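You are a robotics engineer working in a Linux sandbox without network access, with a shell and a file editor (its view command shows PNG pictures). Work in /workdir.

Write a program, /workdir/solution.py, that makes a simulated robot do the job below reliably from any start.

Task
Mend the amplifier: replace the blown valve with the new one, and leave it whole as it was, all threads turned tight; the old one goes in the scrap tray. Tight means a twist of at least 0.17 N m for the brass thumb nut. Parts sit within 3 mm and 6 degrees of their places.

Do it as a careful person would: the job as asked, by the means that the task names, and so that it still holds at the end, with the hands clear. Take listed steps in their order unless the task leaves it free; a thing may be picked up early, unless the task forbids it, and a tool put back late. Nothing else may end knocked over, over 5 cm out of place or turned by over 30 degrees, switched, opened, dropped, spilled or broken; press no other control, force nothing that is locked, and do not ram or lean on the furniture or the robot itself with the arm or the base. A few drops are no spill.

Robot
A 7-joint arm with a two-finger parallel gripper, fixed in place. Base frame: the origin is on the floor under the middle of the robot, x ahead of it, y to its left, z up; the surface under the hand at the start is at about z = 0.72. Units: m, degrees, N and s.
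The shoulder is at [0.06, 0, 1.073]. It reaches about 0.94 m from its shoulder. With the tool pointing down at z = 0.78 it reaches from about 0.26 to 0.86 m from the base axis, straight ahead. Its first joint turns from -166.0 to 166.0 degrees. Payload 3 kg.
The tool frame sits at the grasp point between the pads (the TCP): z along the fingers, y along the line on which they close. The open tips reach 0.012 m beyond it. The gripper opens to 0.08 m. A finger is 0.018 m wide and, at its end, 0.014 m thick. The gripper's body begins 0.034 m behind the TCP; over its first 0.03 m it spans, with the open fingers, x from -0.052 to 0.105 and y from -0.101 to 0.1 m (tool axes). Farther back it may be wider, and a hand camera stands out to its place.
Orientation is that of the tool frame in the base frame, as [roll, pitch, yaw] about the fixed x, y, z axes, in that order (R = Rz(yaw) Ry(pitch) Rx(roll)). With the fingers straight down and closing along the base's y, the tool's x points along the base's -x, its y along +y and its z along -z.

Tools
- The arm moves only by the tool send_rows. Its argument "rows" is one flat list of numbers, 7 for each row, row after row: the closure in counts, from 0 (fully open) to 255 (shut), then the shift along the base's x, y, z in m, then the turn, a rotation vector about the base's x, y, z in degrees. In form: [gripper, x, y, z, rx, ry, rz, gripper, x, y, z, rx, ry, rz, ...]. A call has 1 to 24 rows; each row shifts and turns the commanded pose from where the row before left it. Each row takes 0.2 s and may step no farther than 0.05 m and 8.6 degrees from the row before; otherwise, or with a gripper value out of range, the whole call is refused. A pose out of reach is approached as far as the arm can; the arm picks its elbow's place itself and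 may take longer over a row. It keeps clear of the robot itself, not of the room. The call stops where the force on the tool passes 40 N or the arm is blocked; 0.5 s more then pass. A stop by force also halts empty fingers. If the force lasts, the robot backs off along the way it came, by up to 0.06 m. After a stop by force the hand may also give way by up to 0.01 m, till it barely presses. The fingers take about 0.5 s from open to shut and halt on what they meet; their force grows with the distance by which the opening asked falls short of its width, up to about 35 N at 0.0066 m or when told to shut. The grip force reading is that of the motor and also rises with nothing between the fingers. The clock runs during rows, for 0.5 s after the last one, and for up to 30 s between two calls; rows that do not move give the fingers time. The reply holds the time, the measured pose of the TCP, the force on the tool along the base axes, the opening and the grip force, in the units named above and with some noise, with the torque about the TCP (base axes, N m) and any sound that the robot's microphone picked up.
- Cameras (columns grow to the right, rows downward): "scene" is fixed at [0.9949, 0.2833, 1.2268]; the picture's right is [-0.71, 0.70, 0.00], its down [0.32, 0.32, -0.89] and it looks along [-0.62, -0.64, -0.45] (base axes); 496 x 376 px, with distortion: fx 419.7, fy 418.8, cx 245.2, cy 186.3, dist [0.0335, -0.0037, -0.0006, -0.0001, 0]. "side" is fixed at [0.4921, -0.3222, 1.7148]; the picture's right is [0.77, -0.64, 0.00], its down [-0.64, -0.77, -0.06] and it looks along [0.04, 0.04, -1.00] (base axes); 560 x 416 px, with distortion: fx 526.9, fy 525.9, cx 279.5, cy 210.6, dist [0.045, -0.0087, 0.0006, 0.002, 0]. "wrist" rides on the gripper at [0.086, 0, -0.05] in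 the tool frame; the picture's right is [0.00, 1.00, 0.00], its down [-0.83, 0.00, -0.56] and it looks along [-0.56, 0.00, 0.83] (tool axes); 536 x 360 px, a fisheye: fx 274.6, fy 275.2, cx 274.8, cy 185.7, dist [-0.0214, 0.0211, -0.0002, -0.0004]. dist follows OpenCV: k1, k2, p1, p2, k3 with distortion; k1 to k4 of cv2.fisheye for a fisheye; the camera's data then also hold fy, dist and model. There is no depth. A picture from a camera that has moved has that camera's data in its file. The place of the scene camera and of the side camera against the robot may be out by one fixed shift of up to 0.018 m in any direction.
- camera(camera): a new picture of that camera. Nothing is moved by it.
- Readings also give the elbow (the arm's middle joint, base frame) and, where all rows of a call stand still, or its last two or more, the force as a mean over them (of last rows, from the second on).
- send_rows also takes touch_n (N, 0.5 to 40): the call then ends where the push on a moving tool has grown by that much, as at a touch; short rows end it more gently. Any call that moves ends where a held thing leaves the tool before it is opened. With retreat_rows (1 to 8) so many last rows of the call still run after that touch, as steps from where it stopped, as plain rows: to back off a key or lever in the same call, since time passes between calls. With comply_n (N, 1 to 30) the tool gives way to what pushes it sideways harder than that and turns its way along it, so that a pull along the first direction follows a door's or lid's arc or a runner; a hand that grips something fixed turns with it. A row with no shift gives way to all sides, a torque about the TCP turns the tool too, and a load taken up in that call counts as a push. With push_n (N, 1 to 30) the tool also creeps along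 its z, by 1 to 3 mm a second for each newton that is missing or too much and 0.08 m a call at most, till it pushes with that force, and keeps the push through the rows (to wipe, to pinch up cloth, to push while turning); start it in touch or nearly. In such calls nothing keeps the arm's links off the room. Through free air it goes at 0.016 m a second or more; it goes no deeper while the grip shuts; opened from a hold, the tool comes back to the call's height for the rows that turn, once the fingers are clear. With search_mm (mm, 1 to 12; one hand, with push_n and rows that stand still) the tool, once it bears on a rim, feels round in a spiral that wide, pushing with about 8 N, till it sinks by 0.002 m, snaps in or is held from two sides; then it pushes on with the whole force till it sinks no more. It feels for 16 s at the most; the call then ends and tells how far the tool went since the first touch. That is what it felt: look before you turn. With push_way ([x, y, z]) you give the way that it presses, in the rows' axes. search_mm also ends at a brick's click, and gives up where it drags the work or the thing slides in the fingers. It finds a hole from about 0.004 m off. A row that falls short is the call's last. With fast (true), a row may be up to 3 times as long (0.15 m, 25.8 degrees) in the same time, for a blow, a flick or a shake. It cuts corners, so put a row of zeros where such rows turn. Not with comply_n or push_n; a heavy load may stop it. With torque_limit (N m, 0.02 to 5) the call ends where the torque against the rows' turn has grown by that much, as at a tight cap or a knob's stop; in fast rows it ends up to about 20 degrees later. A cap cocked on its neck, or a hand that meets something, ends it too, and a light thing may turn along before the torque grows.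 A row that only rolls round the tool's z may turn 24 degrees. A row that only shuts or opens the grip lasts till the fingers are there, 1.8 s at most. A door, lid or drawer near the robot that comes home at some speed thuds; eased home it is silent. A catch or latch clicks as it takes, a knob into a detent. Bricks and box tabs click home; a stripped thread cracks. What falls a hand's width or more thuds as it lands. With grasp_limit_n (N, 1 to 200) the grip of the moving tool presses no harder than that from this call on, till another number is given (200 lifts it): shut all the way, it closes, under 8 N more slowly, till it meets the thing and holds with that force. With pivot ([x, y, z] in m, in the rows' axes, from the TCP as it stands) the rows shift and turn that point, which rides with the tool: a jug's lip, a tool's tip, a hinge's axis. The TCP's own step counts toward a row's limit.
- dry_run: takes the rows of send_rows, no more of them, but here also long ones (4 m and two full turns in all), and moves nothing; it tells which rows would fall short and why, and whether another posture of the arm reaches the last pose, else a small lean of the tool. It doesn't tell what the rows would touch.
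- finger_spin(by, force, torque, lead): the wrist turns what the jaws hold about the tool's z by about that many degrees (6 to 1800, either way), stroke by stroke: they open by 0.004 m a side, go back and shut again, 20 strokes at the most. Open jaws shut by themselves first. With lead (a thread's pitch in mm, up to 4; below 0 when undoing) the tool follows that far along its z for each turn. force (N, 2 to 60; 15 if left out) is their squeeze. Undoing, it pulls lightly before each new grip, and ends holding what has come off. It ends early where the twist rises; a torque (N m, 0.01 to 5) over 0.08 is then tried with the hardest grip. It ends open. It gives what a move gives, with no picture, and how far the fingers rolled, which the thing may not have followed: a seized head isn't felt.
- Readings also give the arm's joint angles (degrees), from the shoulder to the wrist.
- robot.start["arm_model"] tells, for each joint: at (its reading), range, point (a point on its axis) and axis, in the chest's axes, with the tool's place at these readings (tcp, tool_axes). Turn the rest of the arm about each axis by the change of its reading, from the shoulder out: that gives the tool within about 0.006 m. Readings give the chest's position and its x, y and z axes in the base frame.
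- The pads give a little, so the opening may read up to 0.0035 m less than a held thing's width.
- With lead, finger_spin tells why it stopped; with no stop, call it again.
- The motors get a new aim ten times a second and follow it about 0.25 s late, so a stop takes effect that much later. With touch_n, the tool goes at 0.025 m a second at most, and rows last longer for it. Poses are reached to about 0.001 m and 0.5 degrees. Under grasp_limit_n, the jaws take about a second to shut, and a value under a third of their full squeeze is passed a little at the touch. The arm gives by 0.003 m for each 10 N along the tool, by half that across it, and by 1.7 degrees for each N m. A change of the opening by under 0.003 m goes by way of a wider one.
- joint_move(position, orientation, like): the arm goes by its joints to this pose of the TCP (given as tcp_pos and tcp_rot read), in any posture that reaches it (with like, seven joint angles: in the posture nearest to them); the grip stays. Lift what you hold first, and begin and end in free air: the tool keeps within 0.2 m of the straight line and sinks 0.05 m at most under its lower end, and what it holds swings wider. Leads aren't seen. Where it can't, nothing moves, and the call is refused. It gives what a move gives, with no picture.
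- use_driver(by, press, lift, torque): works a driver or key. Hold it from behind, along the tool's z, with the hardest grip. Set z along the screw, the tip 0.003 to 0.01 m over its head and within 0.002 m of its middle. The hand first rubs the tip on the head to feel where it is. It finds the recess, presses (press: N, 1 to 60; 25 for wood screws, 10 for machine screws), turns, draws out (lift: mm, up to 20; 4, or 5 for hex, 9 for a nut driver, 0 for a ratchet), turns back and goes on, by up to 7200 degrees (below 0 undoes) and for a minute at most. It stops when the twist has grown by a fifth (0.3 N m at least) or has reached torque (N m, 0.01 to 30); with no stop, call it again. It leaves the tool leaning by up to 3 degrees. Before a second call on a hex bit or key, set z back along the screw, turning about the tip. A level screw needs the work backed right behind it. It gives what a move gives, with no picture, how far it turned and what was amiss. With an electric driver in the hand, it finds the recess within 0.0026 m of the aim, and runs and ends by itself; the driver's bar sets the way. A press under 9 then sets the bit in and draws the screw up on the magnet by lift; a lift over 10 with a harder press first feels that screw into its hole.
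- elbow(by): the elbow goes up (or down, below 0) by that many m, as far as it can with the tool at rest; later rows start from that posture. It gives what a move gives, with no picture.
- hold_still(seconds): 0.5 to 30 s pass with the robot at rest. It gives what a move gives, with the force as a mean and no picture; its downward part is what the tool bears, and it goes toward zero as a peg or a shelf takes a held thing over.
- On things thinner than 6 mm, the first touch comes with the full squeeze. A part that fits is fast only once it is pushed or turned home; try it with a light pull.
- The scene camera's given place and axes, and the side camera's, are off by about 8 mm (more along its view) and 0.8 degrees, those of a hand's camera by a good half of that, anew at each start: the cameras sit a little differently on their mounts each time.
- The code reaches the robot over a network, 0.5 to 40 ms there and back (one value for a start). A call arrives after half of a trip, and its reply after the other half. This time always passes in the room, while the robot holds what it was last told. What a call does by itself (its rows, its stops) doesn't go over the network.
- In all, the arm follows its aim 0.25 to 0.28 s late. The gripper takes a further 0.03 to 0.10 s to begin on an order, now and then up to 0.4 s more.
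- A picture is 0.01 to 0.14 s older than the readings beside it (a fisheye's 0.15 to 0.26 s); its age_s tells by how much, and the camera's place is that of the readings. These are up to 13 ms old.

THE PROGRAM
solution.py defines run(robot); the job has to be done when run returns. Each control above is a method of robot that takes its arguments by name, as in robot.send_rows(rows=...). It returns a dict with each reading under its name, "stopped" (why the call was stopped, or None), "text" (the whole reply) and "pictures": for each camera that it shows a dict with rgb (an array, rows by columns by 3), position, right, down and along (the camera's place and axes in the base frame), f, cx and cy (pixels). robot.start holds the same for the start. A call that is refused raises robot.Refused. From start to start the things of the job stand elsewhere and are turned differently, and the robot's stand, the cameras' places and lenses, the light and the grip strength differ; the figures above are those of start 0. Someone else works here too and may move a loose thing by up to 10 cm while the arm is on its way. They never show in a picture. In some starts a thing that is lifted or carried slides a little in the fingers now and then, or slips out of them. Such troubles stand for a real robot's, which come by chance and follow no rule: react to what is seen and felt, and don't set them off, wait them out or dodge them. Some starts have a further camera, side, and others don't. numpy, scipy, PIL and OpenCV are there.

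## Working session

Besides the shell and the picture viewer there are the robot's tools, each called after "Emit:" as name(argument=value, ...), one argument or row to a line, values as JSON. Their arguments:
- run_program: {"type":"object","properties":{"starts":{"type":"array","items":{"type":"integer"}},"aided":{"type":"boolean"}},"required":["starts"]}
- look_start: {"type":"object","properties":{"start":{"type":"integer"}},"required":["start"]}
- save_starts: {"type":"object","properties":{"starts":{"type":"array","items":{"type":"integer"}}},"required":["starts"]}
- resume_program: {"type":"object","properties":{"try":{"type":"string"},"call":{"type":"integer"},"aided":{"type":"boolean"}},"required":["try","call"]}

Start 0 reads:
t: 0.0
tcp_pos: [0.4224, -0.2083, 1.1229]
tcp_rot: [-180.0, 0.0, 180.0]
contact_force: [0.2, 0.6, -0.9]
torque: [0.0, -0.01, 0.0]
gripper_width: 0.08
finger_force: 0.0
joint angles: [-19.4, -25.1, -9.3, 136.3, -4.2, 68.6, -26.3]
elbow: [-0.0039, 0.0064, 1.3948]
chest position: [0.0001, -0.0001, 1.0729]
chest axes: [[1.0, 0.0004, 0.0], [-0.0004, 1.0, 0.0], [0.0, 0.0, 1.0]]
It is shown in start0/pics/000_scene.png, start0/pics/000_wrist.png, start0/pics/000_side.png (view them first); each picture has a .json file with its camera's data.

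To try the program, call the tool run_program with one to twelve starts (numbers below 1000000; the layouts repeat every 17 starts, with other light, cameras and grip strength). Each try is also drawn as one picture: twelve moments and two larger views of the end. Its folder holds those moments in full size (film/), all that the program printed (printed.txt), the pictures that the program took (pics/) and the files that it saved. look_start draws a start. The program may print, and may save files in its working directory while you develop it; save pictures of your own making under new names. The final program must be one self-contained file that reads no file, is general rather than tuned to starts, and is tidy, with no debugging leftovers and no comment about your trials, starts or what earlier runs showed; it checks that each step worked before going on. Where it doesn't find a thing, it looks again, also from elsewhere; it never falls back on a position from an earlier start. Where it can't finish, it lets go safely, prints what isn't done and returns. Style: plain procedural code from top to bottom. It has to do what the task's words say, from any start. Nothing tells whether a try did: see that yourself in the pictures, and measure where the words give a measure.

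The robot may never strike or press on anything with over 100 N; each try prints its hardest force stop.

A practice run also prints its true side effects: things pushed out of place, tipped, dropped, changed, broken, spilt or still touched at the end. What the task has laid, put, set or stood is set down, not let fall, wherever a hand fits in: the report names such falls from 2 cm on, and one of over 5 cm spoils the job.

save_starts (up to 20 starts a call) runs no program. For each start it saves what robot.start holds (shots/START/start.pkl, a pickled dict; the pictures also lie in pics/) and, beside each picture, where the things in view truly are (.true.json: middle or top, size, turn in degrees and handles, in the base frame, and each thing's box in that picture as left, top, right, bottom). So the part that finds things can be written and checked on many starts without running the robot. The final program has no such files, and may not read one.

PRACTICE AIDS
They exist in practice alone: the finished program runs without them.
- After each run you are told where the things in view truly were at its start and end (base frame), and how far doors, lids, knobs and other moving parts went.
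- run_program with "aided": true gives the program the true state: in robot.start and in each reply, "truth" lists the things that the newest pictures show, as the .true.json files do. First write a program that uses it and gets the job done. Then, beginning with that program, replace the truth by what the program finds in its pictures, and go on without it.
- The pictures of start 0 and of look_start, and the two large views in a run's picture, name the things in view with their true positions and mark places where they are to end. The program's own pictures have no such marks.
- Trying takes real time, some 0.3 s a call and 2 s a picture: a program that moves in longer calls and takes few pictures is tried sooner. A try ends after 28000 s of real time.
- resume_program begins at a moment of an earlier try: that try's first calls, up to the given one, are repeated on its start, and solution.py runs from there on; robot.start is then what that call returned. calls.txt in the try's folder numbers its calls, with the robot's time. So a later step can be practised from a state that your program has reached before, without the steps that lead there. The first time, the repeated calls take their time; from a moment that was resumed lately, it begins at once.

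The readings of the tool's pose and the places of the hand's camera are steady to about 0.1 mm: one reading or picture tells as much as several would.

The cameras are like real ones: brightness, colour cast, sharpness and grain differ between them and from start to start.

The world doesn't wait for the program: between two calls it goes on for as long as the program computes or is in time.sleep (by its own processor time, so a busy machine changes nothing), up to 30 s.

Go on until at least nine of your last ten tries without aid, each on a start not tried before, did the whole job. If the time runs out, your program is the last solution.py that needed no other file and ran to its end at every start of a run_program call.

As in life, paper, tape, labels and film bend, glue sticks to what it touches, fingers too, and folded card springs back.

```bash
cd /workdir; ls -laR . | head -50; for f in start0/pics/*.json; do echo $f; cat $f; echo; done; nproc; free -g; python3 -c "import cv2, scipy, numpy; print(cv2.__version__, scipy.__version__, numpy.__version__)"; pip list 2>/dev/null
```

```text
.:
total 16
drwxr-xr-x  4 agent agent 4096 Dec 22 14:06 .
drwxr-xr-x 22 root  root  4096 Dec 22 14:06 ..
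drwxr-xr-x  2 agent agent 4096 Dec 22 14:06 pics
drwxr-xr-x  3 agent agent 4096 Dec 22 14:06 start0

./pics:
total 8
drwxr-xr-x 2 agent agent 4096 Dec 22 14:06 .
drwxr-xr-x 4 agent agent 4096 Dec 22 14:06 ..

./start0:
total 12
drwxr-xr-x 3 agent agent 4096 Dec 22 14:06 .
drwxr-xr-x 4 agent agent 4096 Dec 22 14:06 ..
drwxr-xr-x 2 agent agent 4096 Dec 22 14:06 pics

./start0/pics:
total 836
drwxr-xr-x 2 agent agent   4096 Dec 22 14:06 .
drwxr-xr-x 3 agent agent   4096 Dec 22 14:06 ..
-rw-r--r-- 1 agent agent    278 Jan  1  1970 000_scene.json
-rw-r--r-- 1 agent agent 264511 Jan  1  1970 000_scene.png
-rw-r--r-- 1 agent agent    274 Jan  1  1970 000_side.json
-rw-r--r-- 1 agent agent 309580 Jan  1  1970 000_side.png
-rw-r--r-- 1 agent agent    274 Jan  1  1970 000_wrist.json
-rw-r--r-- 1 agent agent 254053 Jan  1  1970 000_wrist.png
start0/pics/000_scene.json
{"position": [0.9949, 0.2833, 1.2268], "right": [-0.7149, 0.6992, 0.0], "down": [0.3171, 0.3242, -0.8912], "along": [-0.6232, -0.6371, -0.4536], "f": 419.7, "cx": 245.2, "cy": 186.3, "fy": 418.8, "dist": [0.0335, -0.0037, -0.0006, -0.0001, 0], "model": "radial", "age_s": 0.041}
start0/pics/000_side.json
{"position": [0.4921, -0.3222, 1.7148], "right": [0.7691, -0.6391, 0.0], "down": [-0.638, -0.7678, -0.0577], "along": [0.0369, 0.0444, -0.9983], "f": 526.9, "cx": 279.5, "cy": 210.6, "fy": 525.9, "dist": [0.045, -0.0087, 0.0006, 0.002, 0], "model": "radial", "age_s": 0.036}
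start0/pics/000_wrist.json
{"position": [0.3363, -0.208, 1.1738], "right": [-0.0017, 1.0, -0.0006], "down": [0.8264, 0.0017, 0.5629], "along": [0.5629, 0.0005, -0.8264], "f": 274.6, "cx": 274.8, "cy": 185.7, "fy": 275.2, "dist": [-0.0214, 0.0211, -0.0002, -0.0004], "model": "fisheye", "age_s": 0.226}
2
               total        used        free      shared  buff/cache   available
Mem:               3           0           3           0           0           3
Swap:              0           0           0
4.12.0 1.16.1 2.3.5
```

View /workdir/start0/pics/000_scene.png

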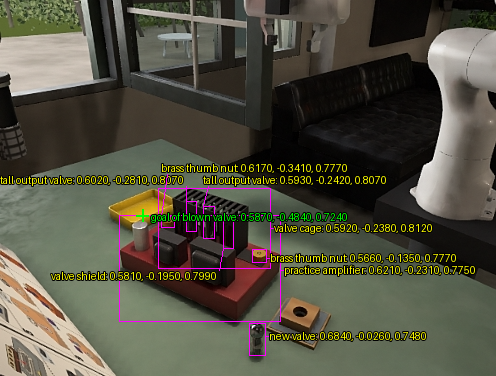

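View /workdir/start0/pics/000_wrist.png

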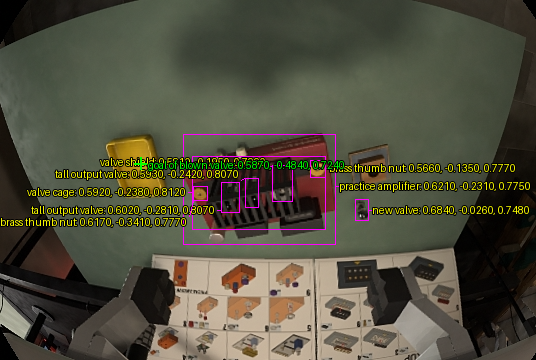

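View /workdir/start0/pics/000_side.png

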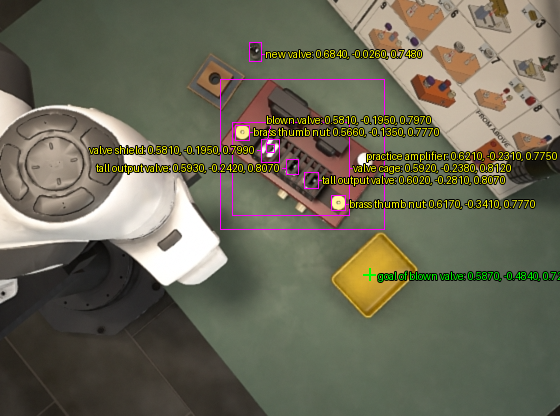

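Emit:
save_starts(
  starts=[0,1,2,3,4,5,6,7,8,9,10,11,12,13,14,15,16],
)

```text
shots/0: start.pkl, pics/000_scene.true.json, pics/000_wrist.true.json, pics/000_side.true.json
shots/1: start.pkl, pics/000_scene.true.json, pics/000_wrist.true.json, pics/000_side.true.json
shots/2: start.pkl, pics/000_scene.true.json, pics/000_wrist.true.json, pics/000_side.true.json
shots/3: start.pkl, pics/000_scene.true.json, pics/000_wrist.true.json, pics/000_side.true.json
shots/4: start.pkl, pics/000_scene.true.json, pics/000_wrist.true.json, pics/000_side.true.json
shots/5: start.pkl, pics/000_scene.true.json, pics/000_wrist.true.json, pics/000_side.true.json
shots/6: start.pkl, pics/000_scene.true.json, pics/000_wrist.true.json, pics/000_side.true.json
shots/7: start.pkl, pics/000_scene.true.json, pics/000_wrist.true.json, pics/000_side.true.json
shots/8: start.pkl, pics/000_scene.true.json, pics/000_wrist.true.json, pics/000_side.true.json
shots/9: start.pkl, pics/000_scene.true.json, pics/000_wrist.true.json, pics/000_side.true.json
shots/10: start.pkl, pics/000_scene.true.json, pics/000_wrist.true.json, pics/000_side.true.json
shots/11: start.pkl, pics/000_scene.true.json, pics/000_wrist.true.json, pics/000_side.true.json
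shots/12: start.pkl, pics/000_scene.true.json, pics/000_wrist.true.json, pics/000_side.true.json
shots/13: start.pkl, pics/000_scene.true.json, pics/000_wrist.true.json, pics/000_side.true.json
shots/14: start.pkl, pics/000_scene.true.json, pics/000_wrist.true.json, pics/000_side.true.json
shots/15: start.pkl, pics/000_scene.true.json, pics/000_wrist.true.json, pics/000_side.true.json
shots/16: start.pkl, pics/000_scene.true.json, pics/000_wrist.true.json, pics/000_side.true.json
```

```bash
cd /workdir; ls -R shots/0; cat shots/0/pics/000_side.true.json; echo; cat shots/0/pics/000_wrist.true.json; echo; python3 -c "
import pickle
d=pickle.load(open('shots/0/start.pkl','rb'))
for k,v in d.items():
    if k=='pictures':
        for c,p in v.items(): print(c,{a:(b if a!='rgb' else b.shape) for a,b in p.items()})
    else: print(k,v)
"
```

```text
shots/0:
pics
start.pkl

shots/0/pics:
000_scene.json
000_scene.png
000_scene.true.json
000_side.json
000_side.png
000_side.true.json
000_wrist.json
000_wrist.png
000_wrist.true.json
{"time_s": 0.0, "things": [{"name": "practice amplifier", "centre": [0.621, -0.231, 0.775], "size": [0.26, 0.162, 0.11], "yaw": -76.0, "tilt": 0, "foot_top_z": [0.72, 0.83], "box": [220, 79, 384, 229]}, {"name": "valve cage", "centre": [0.592, -0.238, 0.812], "size": [0.24, 0.052, 0.088], "yaw": -76.0, "tilt": 0, "foot_top_z": [0.768, 0.856], "box": [232, 122, 349, 215]}, {"name": "tall output valve", "centre": [0.593, -0.242, 0.807], "size": [0.022, 0.022, 0.076], "yaw": -76.0, "tilt": 0, "foot_top_z": [0.769, 0.845], "box": [286, 159, 298, 174]}, {"name": "tall output valve", "centre": [0.602, -0.281, 0.807], "size": [0.022, 0.022, 0.076], "yaw": -76.0, "tilt": 0, "foot_top_z": [0.769, 0.845], "box": [304, 172, 318, 188]}, {"name": "new valve", "centre":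 [0.684, -0.026, 0.748], "size": [0.022, 0.022, 0.056], "yaw": -18.0, "tilt": 0, "foot_top_z": [0.72, 0.776], "box": [249, 42, 261, 61]}, {"name": "valve shield", "centre": [0.581, -0.195, 0.799], "size": [0.031, 0.03, 0.062], "yaw": -76.0, "tilt": 0, "foot_top_z": [0.768, 0.83], "box": [261, 139, 279, 162]}, {"name": "brass thumb nut", "centre": [0.566, -0.135, 0.777], "size": [0.025, 0.024, 0.014], "yaw": -76.0, "tilt": 0, "foot_top_z": [0.77, 0.784], "box": [235, 125, 249, 140]}, {"name": "brass thumb nut", "centre": [0.617, -0.341, 0.777], "size": [0.025, 0.024, 0.014], "yaw": -76.0, "tilt": 0, "foot_top_z": [0.77, 0.784], "box": [331, 195, 345, 210]}, {"name": "blown valve", "centre": [0.581, -0.195, 0.797], "size": [0.022, 0.022, 0.056], "yaw": -76.0, "tilt": 0, "foot_top_z": [0.769, 0.825], "box": [266, 144, 274, 152]}, {"name": "scrap tray", "top": [0.587, -0.484, 0.724], "size": [0.122, 0.092], "yaw": 3.0}]}
{"time_s": 0.0, "things": [{"name": "practice amplifier", "centre": [0.621, -0.231, 0.775], "size": [0.26, 0.162, 0.11], "yaw": -76.0, "tilt": 0, "foot_top_z": [0.72, 0.83], "box": [183, 134, 335, 244]}, {"name": "valve cage", "centre": [0.592, -0.238, 0.812], "size": [0.24, 0.052, 0.088], "yaw": -76.0, "tilt": 0, "foot_top_z": [0.768, 0.856], "box": [192, 156, 325, 229]}, {"name": "tall output valve", "centre": [0.593, -0.242, 0.807], "size": [0.022, 0.022, 0.076], "yaw": -76.0, "tilt": 0, "foot_top_z": [0.769, 0.845], "box": [245, 178, 258, 207]}, {"name": "tall output valve", "centre": [0.602, -0.281, 0.807], "size": [0.022, 0.022, 0.076], "yaw": -76.0, "tilt": 0, "foot_top_z": [0.769, 0.845], "box": [221, 182, 239, 212]}, {"name": "new valve", "centre": [0.684, -0.026, 0.748], "size": [0.022, 0.022, 0.056], "yaw": -18.0, "tilt": 0, "foot_top_z": [0.72, 0.776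], "box": [355, 199, 368, 220]}, {"name": "valve shield", "centre": [0.581, -0.195, 0.799], "size": [0.031, 0.03, 0.062], "yaw": -76.0, "tilt": 0, "foot_top_z": [0.768, 0.83], "box": [272, 165, 292, 201]}, {"name": "brass thumb nut", "centre": [0.566, -0.135, 0.777], "size": [0.025, 0.024, 0.014], "yaw": -76.0, "tilt": 0, "foot_top_z": [0.77, 0.784], "box": [310, 160, 325, 177]}, {"name": "brass thumb nut", "centre": [0.617, -0.341, 0.777], "size": [0.025, 0.024, 0.014], "yaw": -76.0, "tilt": 0, "foot_top_z": [0.77, 0.784], "box": [193, 186, 207, 200]}, {"name": "blown valve", "centre": [0.581, -0.195, 0.797], "size": [0.022, 0.022, 0.056], "yaw": -76.0, "tilt": 0, "foot_top_z": [0.769, 0.825]}, {"name": "scrap tray", "top": [0.587, -0.484, 0.724], "size": [0.122, 0.092], "yaw": 3.0}]}
stopped None
text t: 0.0
tcp_pos: [0.4224, -0.2083, 1.1229]
tcp_rot: [-180.0, 0.0, 180.0]
contact_force: [0.2, 0.6, -0.9]
torque: [0.0, -0.01, 0.0]
gripper_width: 0.08
finger_force: 0.0
joint angles: [-19.4, -25.1, -9.3, 136.3, -4.2, 68.6, -26.3]
elbow: [-0.0039, 0.0064, 1.3948]
chest position: [0.0001, -0.0001, 1.0729]
chest axes: [[1.0, 0.0004, 0.0], [-0.0004, 1.0, 0.0], [0.0, 0.0, 1.0]]
t 0.0
tcp_pos [0.4224, -0.2083, 1.1229]
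tcp_rot [-180.0, 0.0, 180.0]
contact_force [0.2, 0.6, -0.9]
torque [0.0, -0.01, 0.0]
gripper_width 0.08
finger_force 0.0
joint angles [-19.4, -25.1, -9.3, 136.3, -4.2, 68.6, -26.3]
elbow [-0.0039, 0.0064, 1.3948]
chest position [0.0001, -0.0001, 1.0729]
chest axes [[1.0, 0.0004, 0.0], [-0.0004, 1.0, 0.0], [0.0, 0.0, 1.0]]
scene {'position': array([0.9949, 0.2833, 1.2268]), 'right': array([-0.7149,  0.6992,  0.    ]), 'down': array([ 0.3171,  0.3242, -0.8912]), 'along': array([-0.6232, -0.6371, -0.4536]), 'f': 419.7, 'cx': 245.2, 'cy': 186.3, 'fy': 418.8, 'dist': array([ 0.0335, -0.0037, -0.0006, -0.0001,  0.    ]), 'model': 'radial', 'age_s': 0.041, 'rgb': (376, 496, 3)}
wrist {'position': array([ 0.3363, -0.208 ,  1.1738]), 'right': array([-1.7e-03,  1.0e+00, -6.0e-04]), 'down': array([0.8264, 0.0017, 0.5629]), 'along': array([ 5.629e-01,  5.000e-04, -8.264e-01]), 'f': 274.6, 'cx': 274.8, 'cy': 185.7, 'fy': 275.2, 'dist': array([-0.0214,  0.0211, -0.0002, -0.0004]), 'model': 'fisheye', 'age_s': 0.226, 'rgb': (360, 536, 3)}
side {'position': array([ 0.4921, -0.3222,  1.7148]), 'right': array([ 0.7691, -0.6391,  0.    ]), 'down': array([-0.638 , -0.7678, -0.0577]), 'along': array([ 0.0369,  0.0444, -0.9983]), 'f': 526.9, 'cx': 279.5, 'cy': 210.6, 'fy': 525.9, 'dist': array([ 0.045 , -0.0087,  0.0006,  0.002 ,  0.    ]), 'model': 'radial', 'age_s': 0.036, 'rgb': (416, 560, 3)}
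arm_model {'at': [-19.41, -25.14, -9.29, 136.32, -4.23, 68.6, -26.31], 'range': [[-164.0, 164.0], [-99.0, 99.0], [-164.0, 164.0], [6.0, 174.0], [-164.0, 164.0], [-33.0, 179.0], [-209.0, 119.0]], 'point': [[0.06, 0.0, 0.0], [0.06, 0.0, 0.0], [-0.0666, 0.0446, 0.2861], [-0.0015, 0.0076, 0.3207], [0.3432, -0.1695, 0.257], [0.3432, -0.1695, 0.257], [0.4221, -0.2085, 0.15]], 'axis': [[0.0, 0.0, 1.0], [0.3323, 0.9432, 0.0], [-0.4007, 0.1412, 0.9053], [0.4658, 0.8822, 0.0686], [0.8347, -0.4123, -0.3651], [0.4429, 0.8966, 0.0], [-0.0002, 0.0001, -1.0]], 'slides': [False, False, False, False, False, False, False], 'tcp': [0.4221, -0.2085, 0.05], 'tool_axes': [[-1.0, -0.0004, 0.0002], [-0.0004, 1.0, 0.0001], [-0.0002, 0.0001, -1.0]]}
```

```bash
cd /workdir; python3 -c "
import pickle, json, glob
for s in range(17):
    d=pickle.load(open(f'shots/{s}/start.pkl','rb'))
    print('==',s,d['tcp_pos'],d['tcp_rot'],d['joint angles'],d['chest position'],list(d['pictures']), [ (p['rgb'].shape, p['f']) for p in d['pictures'].values()])
    seen=set()
    for f in sorted(glob.glob(f'shots/{s}/pics/*.true.json')):
        for t in json.load(open(f))['things']:
            k=(t['name'],tuple(t.get('centre',t.get('top'))))
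            if k in seen: continue
            seen.add(k)
            print('   ',t['name'],t.get('centre',t.get('top')),t['size'],t['yaw'],t.get('tilt'),t.get('foot_top_z'))
"
mkdir -p tmp; python3 -c "
import cv2,numpy as np
for c in ['scene','wrist','side']:
    im=cv2.imread(f'/workdir/shots/0/pics/000_{c}.png')
    cv2.imwrite(f'/workdir/tmp/s0_{c}.png',cv2.resize(im,None,fx=2.5,fy=2.5,interpolation=cv2.INTER_CUBIC))
"
```

```text
== 0 [0.4224, -0.2083, 1.1229] [-180.0, 0.0, 180.0] [-19.4, -25.1, -9.3, 136.3, -4.2, 68.6, -26.3] [0.0001, -0.0001, 1.0729] ['scene', 'wrist', 'side'] [((376, 496, 3), 419.7), ((360, 536, 3), 274.6), ((416, 560, 3), 526.9)]
    practice amplifier [0.621, -0.231, 0.775] [0.26, 0.162, 0.11] -76.0 0 [0.72, 0.83]
    valve cage [0.592, -0.238, 0.812] [0.24, 0.052, 0.088] -76.0 0 [0.768, 0.856]
    tall output valve [0.593, -0.242, 0.807] [0.022, 0.022, 0.076] -76.0 0 [0.769, 0.845]
    tall output valve [0.602, -0.281, 0.807] [0.022, 0.022, 0.076] -76.0 0 [0.769, 0.845]
    new valve [0.684, -0.026, 0.748] [0.022, 0.022, 0.056] -18.0 0 [0.72, 0.776]
    valve shield [0.581, -0.195, 0.799] [0.031, 0.03, 0.062] -76.0 0 [0.768, 0.83]
    brass thumb nut [0.566, -0.135, 0.777] [0.025, 0.024, 0.014] -76.0 0 [0.77, 0.784]
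    brass thumb nut [0.617, -0.341, 0.777] [0.025, 0.024, 0.014] -76.0 0 [0.77, 0.784]
    blown valve [0.581, -0.195, 0.797] [0.022, 0.022, 0.056] -76.0 0 [0.769, 0.825]
    scrap tray [0.587, -0.484, 0.724] [0.122, 0.092] 3.0 None None
== 1 [0.3904, 0.016, 1.138] [-180.0, 0.0, 180.0] [4.3, -41.9, -1.3, 146.7, -0.9, 75.2, 3.6] [-0.0, 0.0001, 1.073] ['scene', 'wrist', 'side'] [((376, 496, 3), 506.3), ((360, 536, 3), 274.6), ((416, 560, 3), 531.9)]
    practice amplifier [0.491, 0.389, 0.775] [0.26, 0.162, 0.11] 2.0 0 [0.72, 0.83]
    valve cage [0.492, 0.359, 0.812] [0.24, 0.052, 0.088] 2.0 0 [0.768, 0.856]
    tall output valve [0.496, 0.359, 0.807] [0.022, 0.022, 0.076] 2.0 0 [0.769, 0.845]
    tall output valve [0.536, 0.36, 0.807] [0.022, 0.022, 0.076] 2.0 0 [0.769, 0.845]
    new valve [0.721, 0.44, 0.748] [0.022, 0.022, 0.056] 66.0 0 [0.72, 0.776]
    valve shield [0.448, 0.357, 0.799] [0.031, 0.03, 0.062] 2.0 0 [0.768, 0.83]
    brass thumb nut [0.387, 0.355, 0.777] [0.025, 0.024, 0.014] 2.0 0 [0.77, 0.784]
    brass thumb nut [0.598, 0.362, 0.777] [0.025, 0.024, 0.014] 2.0 0 [0.77, 0.784]
    blown valve [0.448, 0.357, 0.797] [0.022, 0.022, 0.056] 2.0 0 [0.769, 0.825]
    scrap tray [0.766, 0.297, 0.724] [0.122, 0.092] -30.0 None None
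== 2 [0.4119, 0.2662, 1.0438] [180.0, 0.0, 180.0] [36.0, -16.4, 1.1, 140.8, 0.4, 55.6, 36.8] [0.0, 0.0001, 1.073] ['scene', 'wrist', 'side'] [((376, 496, 3), 464.3), ((360, 536, 3), 274.6), ((416, 560, 3), 558.2)]
    practice amplifier [0.643, 0.285, 0.775] [0.26, 0.162, 0.11] -87.0 0 [0.72, 0.83]
    valve cage [0.614, 0.284, 0.812] [0.24, 0.052, 0.088] -87.0 0 [0.768, 0.856]
    tall output valve [0.614, 0.28, 0.807] [0.022, 0.022, 0.076] -87.0 0 [0.769, 0.845]
    tall output valve [0.616, 0.24, 0.807] [0.022, 0.022, 0.076] -87.0 0 [0.769, 0.845]
    new valve [0.512, 0.535, 0.748] [0.022, 0.022, 0.056] -131.0 0 [0.72, 0.776]
    valve shield [0.611, 0.328, 0.799] [0.031, 0.03, 0.062] -87.0 0 [0.768, 0.83]
    brass thumb nut [0.607, 0.389, 0.777] [0.025, 0.024, 0.014] -87.0 0 [0.77, 0.784]
    brass thumb nut [0.62, 0.178, 0.777] [0.025, 0.024, 0.014] -87.0 0 [0.77, 0.784]
    blown valve [0.611, 0.328, 0.797] [0.022, 0.022, 0.056] -87.0 0 [0.769, 0.825]
    scrap tray [0.856, 0.124, 0.724] [0.122, 0.092] -31.0 None None
    spare valve holder [0.426, 0.438, 0.733] [0.08, 0.08, 0.026] -16.0 0 [0.72, 0.746]
== 3 [0.3867, 0.1378, 1.0849] [-180.0, 0.0, -180.0] [26.3, -35.6, -3.1, 150.3, -2.0, 65.3, 24.6] [-0.0001, 0.0001, 1.0731] ['scene', 'wrist', 'side'] [((376, 496, 3), 489.9), ((360, 536, 3), 274.6), ((416, 560, 3), 502.5)]
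    practice amplifier [0.578, 0.512, 0.775] [0.26, 0.162, 0.11] -58.0 0 [0.72, 0.83]
    valve cage [0.552, 0.496, 0.812] [0.24, 0.052, 0.088] -58.0 0 [0.768, 0.856]
    tall output valve [0.554, 0.493, 0.807] [0.022, 0.022, 0.076] -58.0 0 [0.769, 0.845]
    tall output valve [0.575, 0.459, 0.807] [0.022, 0.022, 0.076] -58.0 0 [0.769, 0.845]
    new valve [0.381, 0.616, 0.748] [0.022, 0.022, 0.056] 160.0 0 [0.72, 0.776]
    valve shield [0.529, 0.534, 0.799] [0.031, 0.03, 0.062] -58.0 0 [0.768, 0.83]
    brass thumb nut [0.497, 0.587, 0.777] [0.025, 0.024, 0.014] -58.0 0 [0.77, 0.784]
    brass thumb nut [0.608, 0.406, 0.777] [0.025, 0.024, 0.014] -58.0 0 [0.77, 0.784]
    blown valve [0.529, 0.534, 0.797] [0.022, 0.022, 0.056] -58.0 0 [0.769, 0.825]
    scrap tray [0.706, 0.271, 0.724] [0.122, 0.092] -51.0 None None
== 4 [0.493, 0.0737, 1.095] [180.0, 0.0, 180.0] [8.8, -19.8, 0.8, 136.1, 0.3, 63.7, 9.4] [-0.0001, 0.0001, 1.0731] ['scene', 'wrist', 'side'] [((376, 496, 3), 443.2), ((360, 536, 3), 274.6), ((416, 560, 3), 533.9)]
    practice amplifier [0.684, 0.334, 0.775] [0.26, 0.162, 0.11] -86.0 0 [0.72, 0.83]
    valve cage [0.654, 0.332, 0.812] [0.24, 0.052, 0.088] -86.0 0 [0.768, 0.856]
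    tall output valve [0.654, 0.328, 0.807] [0.022, 0.022, 0.076] -86.0 0 [0.769, 0.845]
    tall output valve [0.657, 0.288, 0.807] [0.022, 0.022, 0.076] -86.0 0 [0.769, 0.845]
    new valve [0.486, 0.496, 0.756] [0.022, 0.022, 0.056] -24.0 0 [0.728, 0.784]
    valve shield [0.651, 0.376, 0.799] [0.031, 0.03, 0.062] -86.0 0 [0.768, 0.83]
    brass thumb nut [0.647, 0.438, 0.777] [0.025, 0.024, 0.014] -86.0 0 [0.77, 0.784]
    brass thumb nut [0.661, 0.227, 0.777] [0.025, 0.024, 0.014] -86.0 0 [0.77, 0.784]
    blown valve [0.651, 0.376, 0.797] [0.022, 0.022, 0.056] -86.0 0 [0.769, 0.825]
    scrap tray [0.851, 0.13, 0.724] [0.122, 0.092] -67.0 None None
== 5 [0.2266, -0.3539, 1.1043] [180.0, 0.0, -180.0] [-63.6, -29.2, -1.0, 142.7, -0.5, 66.5, -64.3] [0.0001, 0.0001, 1.0731] ['scene', 'wrist', 'side'] [((376, 496, 3), 506.3), ((360, 536, 3), 274.6), ((416, 560, 3), 558.2)]
    practice amplifier [0.134, -0.497, 0.775] [0.26, 0.162, 0.11] -115.0 0 [0.72, 0.83]
    valve cage [0.107, -0.484, 0.812] [0.24, 0.052, 0.088] -115.0 0 [0.768, 0.856]
    tall output valve [0.105, -0.488, 0.807] [0.022, 0.022, 0.076] -115.0 0 [0.769, 0.845]
    tall output valve [0.089, -0.524, 0.807] [0.022, 0.022, 0.076] -115.0 0 [0.769, 0.845]
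    new valve [0.339, -0.613, 0.748] [0.022, 0.022, 0.056] -21.0 0 [0.72, 0.776]
    valve shield [0.126, -0.444, 0.799] [0.031, 0.03, 0.062] -115.0 0 [0.768, 0.83]
    brass thumb nut [0.152, -0.388, 0.777] [0.025, 0.024, 0.014] -115.0 0 [0.77, 0.784]
    brass thumb nut [0.062, -0.58, 0.777] [0.025, 0.024, 0.014] -115.0 0 [0.77, 0.784]
    blown valve [0.126, -0.444, 0.797] [0.022, 0.022, 0.056] -115.0 0 [0.769, 0.825]
    scrap tray [0.293, -0.715, 0.724] [0.122, 0.092] -59.0 None None
    spare valve holder [0.424, -0.342, 0.733] [0.08, 0.08, 0.026] -128.0 0 [0.72, 0.746]
== 6 [0.3752, 0.0416, 1.0838] [-180.0, 0.0, 180.0] [17.0, -43.8, -8.4, 155.5, -6.3, 68.1, 13.2] [-0.0001, -0.0001, 1.073] ['scene', 'wrist', 'side'] [((376, 496, 3), 488.7), ((360, 536, 3), 274.6), ((416, 560, 3), 558.2)]
    practice amplifier [0.667, 0.267, 0.775] [0.26, 0.162, 0.11] -46.0 0 [0.72, 0.83]
    valve cage [0.646, 0.246, 0.812] [0.24, 0.052, 0.088] -46.0 0 [0.768, 0.856]
    tall output valve [0.649, 0.243, 0.807] [0.022, 0.022, 0.076] -46.0 0 [0.769, 0.845]
    tall output valve [0.677, 0.215, 0.807] [0.022, 0.022, 0.076] -46.0 0 [0.769, 0.845]
    new valve [0.535, 0.415, 0.748] [0.022, 0.022, 0.056] 79.0 0 [0.72, 0.776]
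    valve shield [0.615, 0.278, 0.799] [0.031, 0.03, 0.062] -46.0 0 [0.768, 0.83]
    brass thumb nut [0.572, 0.322, 0.777] [0.025, 0.024, 0.014] -46.0 0 [0.77, 0.784]
    brass thumb nut [0.72, 0.17, 0.777] [0.025, 0.024, 0.014] -46.0 0 [0.77, 0.784]
    blown valve [0.615, 0.278, 0.797] [0.022, 0.022, 0.056] -46.0 0 [0.769, 0.825]
    scrap tray [0.871, 0.094, 0.724] [0.122, 0.092] -43.0 None None
== 7 [0.3835, -0.2353, 1.1303] [-180.0, 0.0, -180.0] [-26.8, -28.6, -7.9, 138.1, -4.0, 70.3, -32.5] [-0.0001, -0.0, 1.073] ['scene', 'wrist', 'side'] [((376, 496, 3), 506.3), ((360, 536, 3), 274.6), ((416, 560, 3), 529.7)]
    practice amplifier [0.719, -0.107, 0.775] [0.26, 0.162, 0.11] -106.0 0 [0.72, 0.83]
    valve cage [0.69, -0.099, 0.812] [0.24, 0.052, 0.088] -106.0 0 [0.768, 0.856]
    tall output valve [0.689, -0.103, 0.807] [0.022, 0.022, 0.076] -106.0 0 [0.769, 0.845]
    tall output valve [0.678, -0.141, 0.807] [0.022, 0.022, 0.076] -106.0 0 [0.769, 0.845]
    new valve [0.581, 0.189, 0.731] [0.022, 0.022, 0.056] -176.0 90 [0.716, 0.746]
    valve shield [0.702, -0.057, 0.799] [0.031, 0.03, 0.062] -106.0 0 [0.768, 0.83]
    brass thumb nut [0.718, 0.003, 0.777] [0.025, 0.024, 0.014] -106.0 0 [0.77, 0.784]
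    brass thumb nut [0.661, -0.201, 0.777] [0.025, 0.024, 0.014] -106.0 0 [0.77, 0.784]
    blown valve [0.702, -0.057, 0.797] [0.022, 0.022, 0.056] -106.0 0 [0.769, 0.825]
    scrap tray [0.664, -0.347, 0.724] [0.122, 0.092] -84.0 None None
== 8 [0.4686, 0.1259, 1.0546] [-180.0, 0.0, -180.0] [16.7, -19.7, 0.4, 142.2, 0.2, 57.5, 17.0] [-0.0001, -0.0001, 1.0731] ['scene', 'wrist', 'side'] [((376, 496, 3), 368.1), ((360, 536, 3), 274.6), ((416, 560, 3), 475.5)]
    practice amplifier [0.663, -0.173, 0.775] [0.26, 0.162, 0.11] -134.0 0 [0.72, 0.83]
    valve cage [0.641, -0.152, 0.812] [0.24, 0.052, 0.088] -134.0 0 [0.768, 0.856]
    tall output valve [0.639, -0.155, 0.807] [0.022, 0.022, 0.076] -134.0 0 [0.769, 0.845]
    tall output valve [0.611, -0.184, 0.807] [0.022, 0.022, 0.076] -134.0 0 [0.769, 0.845]
    new valve [0.677, 0.071, 0.748] [0.022, 0.022, 0.056] -116.0 0 [0.72, 0.776]
    valve shield [0.672, -0.121, 0.799] [0.031, 0.03, 0.062] -134.0 0 [0.768, 0.83]
    brass thumb nut [0.715, -0.076, 0.777] [0.025, 0.024, 0.014] -134.0 0 [0.77, 0.784]
    brass thumb nut [0.567, -0.228, 0.777] [0.025, 0.024, 0.014] -134.0 0 [0.77, 0.784]
    blown valve [0.672, -0.121, 0.797] [0.022, 0.022, 0.056] -134.0 0 [0.769, 0.825]
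    scrap tray [0.672, -0.457, 0.724] [0.122, 0.092] 57.0 None None
    spare valve holder [0.6, 0.053, 0.733] [0.08, 0.08, 0.026] -95.0 0 [0.72, 0.746]
== 9 [0.4091, -0.1751, 1.0939] [180.0, 0.0, 180.0] [-25.6, -28.8, -0.9, 144.0, -0.5, 64.8, -26.3] [0.0, -0.0, 1.073] ['scene', 'wrist', 'side'] [((376, 496, 3), 406.6), ((360, 536, 3), 274.6), ((416, 560, 3), 558.2)]
    practice amplifier [0.618, -0.224, 0.775] [0.26, 0.162, 0.11] -100.0 0 [0.72, 0.83]
    valve cage [0.589, -0.219, 0.812] [0.24, 0.052, 0.088] -100.0 0 [0.768, 0.856]
    tall output valve [0.588, -0.223, 0.807] [0.022, 0.022, 0.076] -100.0 0 [0.769, 0.845]
    tall output valve [0.581, -0.262, 0.807] [0.022, 0.022, 0.076] -100.0 0 [0.769, 0.845]
    new valve [0.423, -0.04, 0.748] [0.022, 0.022, 0.056] -165.0 0 [0.72, 0.776]
    valve shield [0.596, -0.176, 0.799] [0.031, 0.03, 0.062] -100.0 0 [0.768, 0.83]
    brass thumb nut [0.607, -0.115, 0.777] [0.025, 0.024, 0.014] -100.0 0 [0.77, 0.784]
    brass thumb nut [0.571, -0.323, 0.777] [0.025, 0.024, 0.014] -100.0 0 [0.77, 0.784]
    blown valve [0.596, -0.176, 0.797] [0.022, 0.022, 0.056] -100.0 0 [0.769, 0.825]
    scrap tray [0.574, -0.462, 0.724] [0.122, 0.092] -107.0 None None
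    boom microphone [0.78, -0.37, 1.007] [0.046, 0.046, 0.125] 90.0 180 [0.945, 1.07]
== 10 [0.3551, 0.3838, 1.1137] [-180.0, 0.0, -180.0] [50.5, -12.7, 1.8, 126.3, 0.4, 66.3, 52.1] [0.0001, 0.0001, 1.0729] ['scene', 'wrist', 'side'] [((376, 496, 3), 506.3), ((360, 536, 3), 274.6), ((416, 560, 3), 480.9)]
    practice amplifier [0.545, 0.374, 0.775] [0.26, 0.162, 0.11] -69.0 0 [0.72, 0.83]
    valve cage [0.517, 0.363, 0.812] [0.24, 0.052, 0.088] -69.0 0 [0.768, 0.856]
    tall output valve [0.518, 0.359, 0.807] [0.022, 0.022, 0.076] -69.0 0 [0.769, 0.845]
    tall output valve [0.533, 0.322, 0.807] [0.022, 0.022, 0.076] -69.0 0 [0.769, 0.845]
    new valve [0.413, 0.668, 0.748] [0.022, 0.022, 0.056] 167.0 0 [0.72, 0.776]
    valve shield [0.501, 0.404, 0.799] [0.031, 0.03, 0.062] -69.0 0 [0.768, 0.83]
    brass thumb nut [0.478, 0.461, 0.777] [0.025, 0.024, 0.014] -69.0 0 [0.77, 0.784]
    brass thumb nut [0.555, 0.264, 0.777] [0.025, 0.024, 0.014] -69.0 0 [0.77, 0.784]
    blown valve [0.501, 0.404, 0.797] [0.022, 0.022, 0.056] -69.0 0 [0.769, 0.825]
    scrap tray [0.73, 0.215, 0.724] [0.122, 0.092] -34.0 None None
    spare valve holder [0.371, 0.53, 0.733] [0.08, 0.08, 0.026] -51.0 0 [0.72, 0.746]
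== 11 [0.4804, 0.0686, 1.0403] [180.0, 0.0, -180.0] [9.1, -18.9, 0.2, 143.8, 0.1, 55.2, 9.2] [0.0001, -0.0002, 1.0729] ['scene', 'wrist', 'side'] [((376, 496, 3), 462.8), ((360, 536, 3), 274.6), ((416, 560, 3), 476.3)]
    practice amplifier [0.546, 0.374, 0.775] [0.26, 0.162, 0.11] -105.0 0 [0.72, 0.83]
    valve cage [0.517, 0.382, 0.812] [0.24, 0.052, 0.088] -105.0 0 [0.768, 0.856]
    tall output valve [0.516, 0.378, 0.807] [0.022, 0.022, 0.076] -105.0 0 [0.769, 0.845]
    tall output valve [0.505, 0.339, 0.807] [0.022, 0.022, 0.076] -105.0 0 [0.769, 0.845]
    new valve [0.375, 0.462, 0.748] [0.022, 0.022, 0.056] -67.0 0 [0.72, 0.776]
    valve shield [0.528, 0.424, 0.799] [0.031, 0.03, 0.062] -105.0 0 [0.768, 0.83]
    brass thumb nut [0.545, 0.484, 0.777] [0.025, 0.024, 0.014] -105.0 0 [0.77, 0.784]
    brass thumb nut [0.489, 0.28, 0.777] [0.025, 0.024, 0.014] -105.0 0 [0.77, 0.784]
    scrap tray [0.823, 0.276, 0.724] [0.122, 0.092] -104.0 None None
== 12 [0.3111, 0.2724, 1.1407] [-180.0, 0.0, 180.0] [62.5, -35.0, -12.5, 140.9, -7.4, 73.5, 54.3] [0.0002, -0.0001, 1.073] ['scene', 'wrist', 'side'] [((376, 496, 3), 381.9), ((360, 536, 3), 274.6), ((416, 560, 3), 463.7)]
    practice amplifier [0.541, 0.412, 0.775] [0.26, 0.162, 0.11] 3.0 0 [0.72, 0.83]
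    valve cage [0.542, 0.382, 0.812] [0.24, 0.052, 0.088] 3.0 0 [0.768, 0.856]
    tall output valve [0.546, 0.382, 0.807] [0.022, 0.022, 0.076] 3.0 0 [0.769, 0.845]
    tall output valve [0.586, 0.384, 0.807] [0.022, 0.022, 0.076] 3.0 0 [0.769, 0.845]
    new valve [0.279, 0.6, 0.748] [0.022, 0.022, 0.056] 119.0 0 [0.72, 0.776]
    valve shield [0.498, 0.379, 0.799] [0.031, 0.03, 0.062] 3.0 0 [0.768, 0.83]
    brass thumb nut [0.436, 0.376, 0.777] [0.025, 0.024, 0.014] 3.0 0 [0.77, 0.784]
    brass thumb nut [0.648, 0.387, 0.777] [0.025, 0.024, 0.014] 3.0 0 [0.77, 0.784]
    scrap tray [0.75, 0.22, 0.724] [0.122, 0.092] -71.0 None None
== 13 [0.3731, 0.1654, 1.0817] [180.0, 0.0, -180.0] [27.7, -35.5, 0.1, 150.8, 0.1, 64.7, 27.8] [-0.0, 0.0001, 1.073] ['scene', 'wrist', 'side'] [((376, 496, 3), 506.3), ((360, 536, 3), 274.6), ((416, 560, 3), 505.0)]
    practice amplifier [0.689, 0.447, 0.775] [0.26, 0.162, 0.11] -59.0 0 [0.72, 0.83]
    valve cage [0.663, 0.432, 0.812] [0.24, 0.052, 0.088] -59.0 0 [0.768, 0.856]
    tall output valve [0.666, 0.429, 0.807] [0.022, 0.022, 0.076] -59.0 0 [0.769, 0.845]
    tall output valve [0.686, 0.394, 0.807] [0.022, 0.022, 0.076] -59.0 0 [0.769, 0.845]
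    new valve [0.509, 0.607, 0.756] [0.022, 0.022, 0.056] -16.0 0 [0.728, 0.784]
    valve shield [0.641, 0.47, 0.799] [0.031, 0.03, 0.062] -59.0 0 [0.768, 0.83]
    brass thumb nut [0.61, 0.523, 0.777] [0.025, 0.024, 0.014] -59.0 0 [0.77, 0.784]
    brass thumb nut [0.717, 0.341, 0.777] [0.025, 0.024, 0.014] -59.0 0 [0.77, 0.784]
    blown valve [0.641, 0.47, 0.797] [0.022, 0.022, 0.056] -59.0 0 [0.769, 0.825]
    scrap tray [0.812, 0.237, 0.724] [0.122, 0.092] -40.0 None None
== 14 [0.2353, 0.4572, 1.0639] [-180.0, 0.0, 180.0] [68.5, -9.3, 0.5, 130.4, 0.1, 59.0, 68.9] [0.0002, 0.0001, 1.0732] ['scene', 'wrist', 'side'] [((376, 496, 3), 506.3), ((360, 536, 3), 274.6), ((416, 560, 3), 529.9)]
    practice amplifier [0.299, 0.626, 0.775] [0.26, 0.162, 0.11] 2.0 0 [0.72, 0.83]
    valve cage [0.3, 0.596, 0.812] [0.24, 0.052, 0.088] 2.0 0 [0.768, 0.856]
    tall output valve [0.304, 0.596, 0.807] [0.022, 0.022, 0.076] 2.0 0 [0.769, 0.845]
    tall output valve [0.344, 0.597, 0.807] [0.022, 0.022, 0.076] 2.0 0 [0.769, 0.845]
    new valve [0.055, 0.732, 0.748] [0.022, 0.022, 0.056] -70.0 0 [0.72, 0.776]
    valve shield [0.256, 0.595, 0.799] [0.031, 0.03, 0.062] 2.0 0 [0.768, 0.83]
    brass thumb nut [0.194, 0.593, 0.777] [0.025, 0.024, 0.014] 2.0 0 [0.77, 0.784]
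    brass thumb nut [0.406, 0.599, 0.777] [0.025, 0.024, 0.014] 2.0 0 [0.77, 0.784]
    blown valve [0.256, 0.595, 0.797] [0.022, 0.022, 0.056] 2.0 0 [0.769, 0.825]
    scrap tray [0.534, 0.616, 0.724] [0.122, 0.092] 7.0 None None
    spare valve holder [0.101, 0.598, 0.733] [0.08, 0.08, 0.026] -2.0 0 [0.72, 0.746]
== 15 [0.2221, 0.3508, 1.0575] [180.0, 0.0, 180.0] [64.0, -27.6, 1.1, 148.5, 0.6, 59.1, 64.7] [-0.0002, 0.0001, 1.0732] ['scene', 'wrist', 'side'] [((376, 496, 3), 506.3), ((360, 536, 3), 274.6), ((416, 560, 3), 558.2)]
    practice amplifier [0.743, 0.371, 0.775] [0.26, 0.162, 0.11] -89.0 0 [0.72, 0.83]
    valve cage [0.713, 0.371, 0.812] [0.24, 0.052, 0.088] -89.0 0 [0.768, 0.856]
    tall output valve [0.713, 0.367, 0.807] [0.022, 0.022, 0.076] -89.0 0 [0.769, 0.845]
    tall output valve [0.713, 0.327, 0.807] [0.022, 0.022, 0.076] -89.0 0 [0.769, 0.845]
    new valve [0.585, 0.434, 0.731] [0.022, 0.022, 0.056] -136.0 90 [0.715, 0.746]
    valve shield [0.712, 0.415, 0.799] [0.031, 0.03, 0.062] -89.0 0 [0.768, 0.83]
    brass thumb nut [0.711, 0.477, 0.777] [0.025, 0.024, 0.014] -89.0 0 [0.77, 0.784]
    brass thumb nut [0.714, 0.265, 0.777] [0.025, 0.024, 0.014] -89.0 0 [0.77, 0.784]
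    blown valve [0.712, 0.415, 0.797] [0.022, 0.022, 0.056] -89.0 0 [0.769, 0.825]
    scrap tray [0.89, 0.138, 0.724] [0.122, 0.092] -43.0 None None
== 16 [0.3664, 0.3238, 1.1373] [-180.0, 0.0, 180.0] [46.1, -20.1, 0.5, 130.1, 0.2, 70.0, 46.5] [0.0002, -0.0, 1.0729] ['scene', 'wrist', 'side'] [((376, 496, 3), 481.8), ((360, 536, 3), 274.6), ((416, 560, 3), 558.2)]
    practice amplifier [0.614, 0.291, 0.775] [0.26, 0.162, 0.11] -23.0 0 [0.72, 0.83]
    valve cage [0.602, 0.264, 0.812] [0.24, 0.052, 0.088] -23.0 0 [0.768, 0.856]
    tall output valve [0.606, 0.262, 0.807] [0.022, 0.022, 0.076] -23.0 0 [0.769, 0.845]
    tall output valve [0.643, 0.246, 0.807] [0.022, 0.022, 0.076] -23.0 0 [0.769, 0.845]
    new valve [0.676, 0.485, 0.748] [0.022, 0.022, 0.056] -35.0 0 [0.72, 0.776]
    valve shield [0.562, 0.281, 0.799] [0.031, 0.03, 0.062] -23.0 0 [0.768, 0.83]
    brass thumb nut [0.505, 0.306, 0.777] [0.025, 0.024, 0.014] -23.0 0 [0.77, 0.784]
    brass thumb nut [0.7, 0.222, 0.777] [0.025, 0.024, 0.014] -23.0 0 [0.77, 0.784]
    blown valve [0.562, 0.281, 0.797] [0.022, 0.022, 0.056] -23.0 0 [0.769, 0.825]
    scrap tray [0.861, 0.194, 0.724] [0.122, 0.092] -47.0 None None
```

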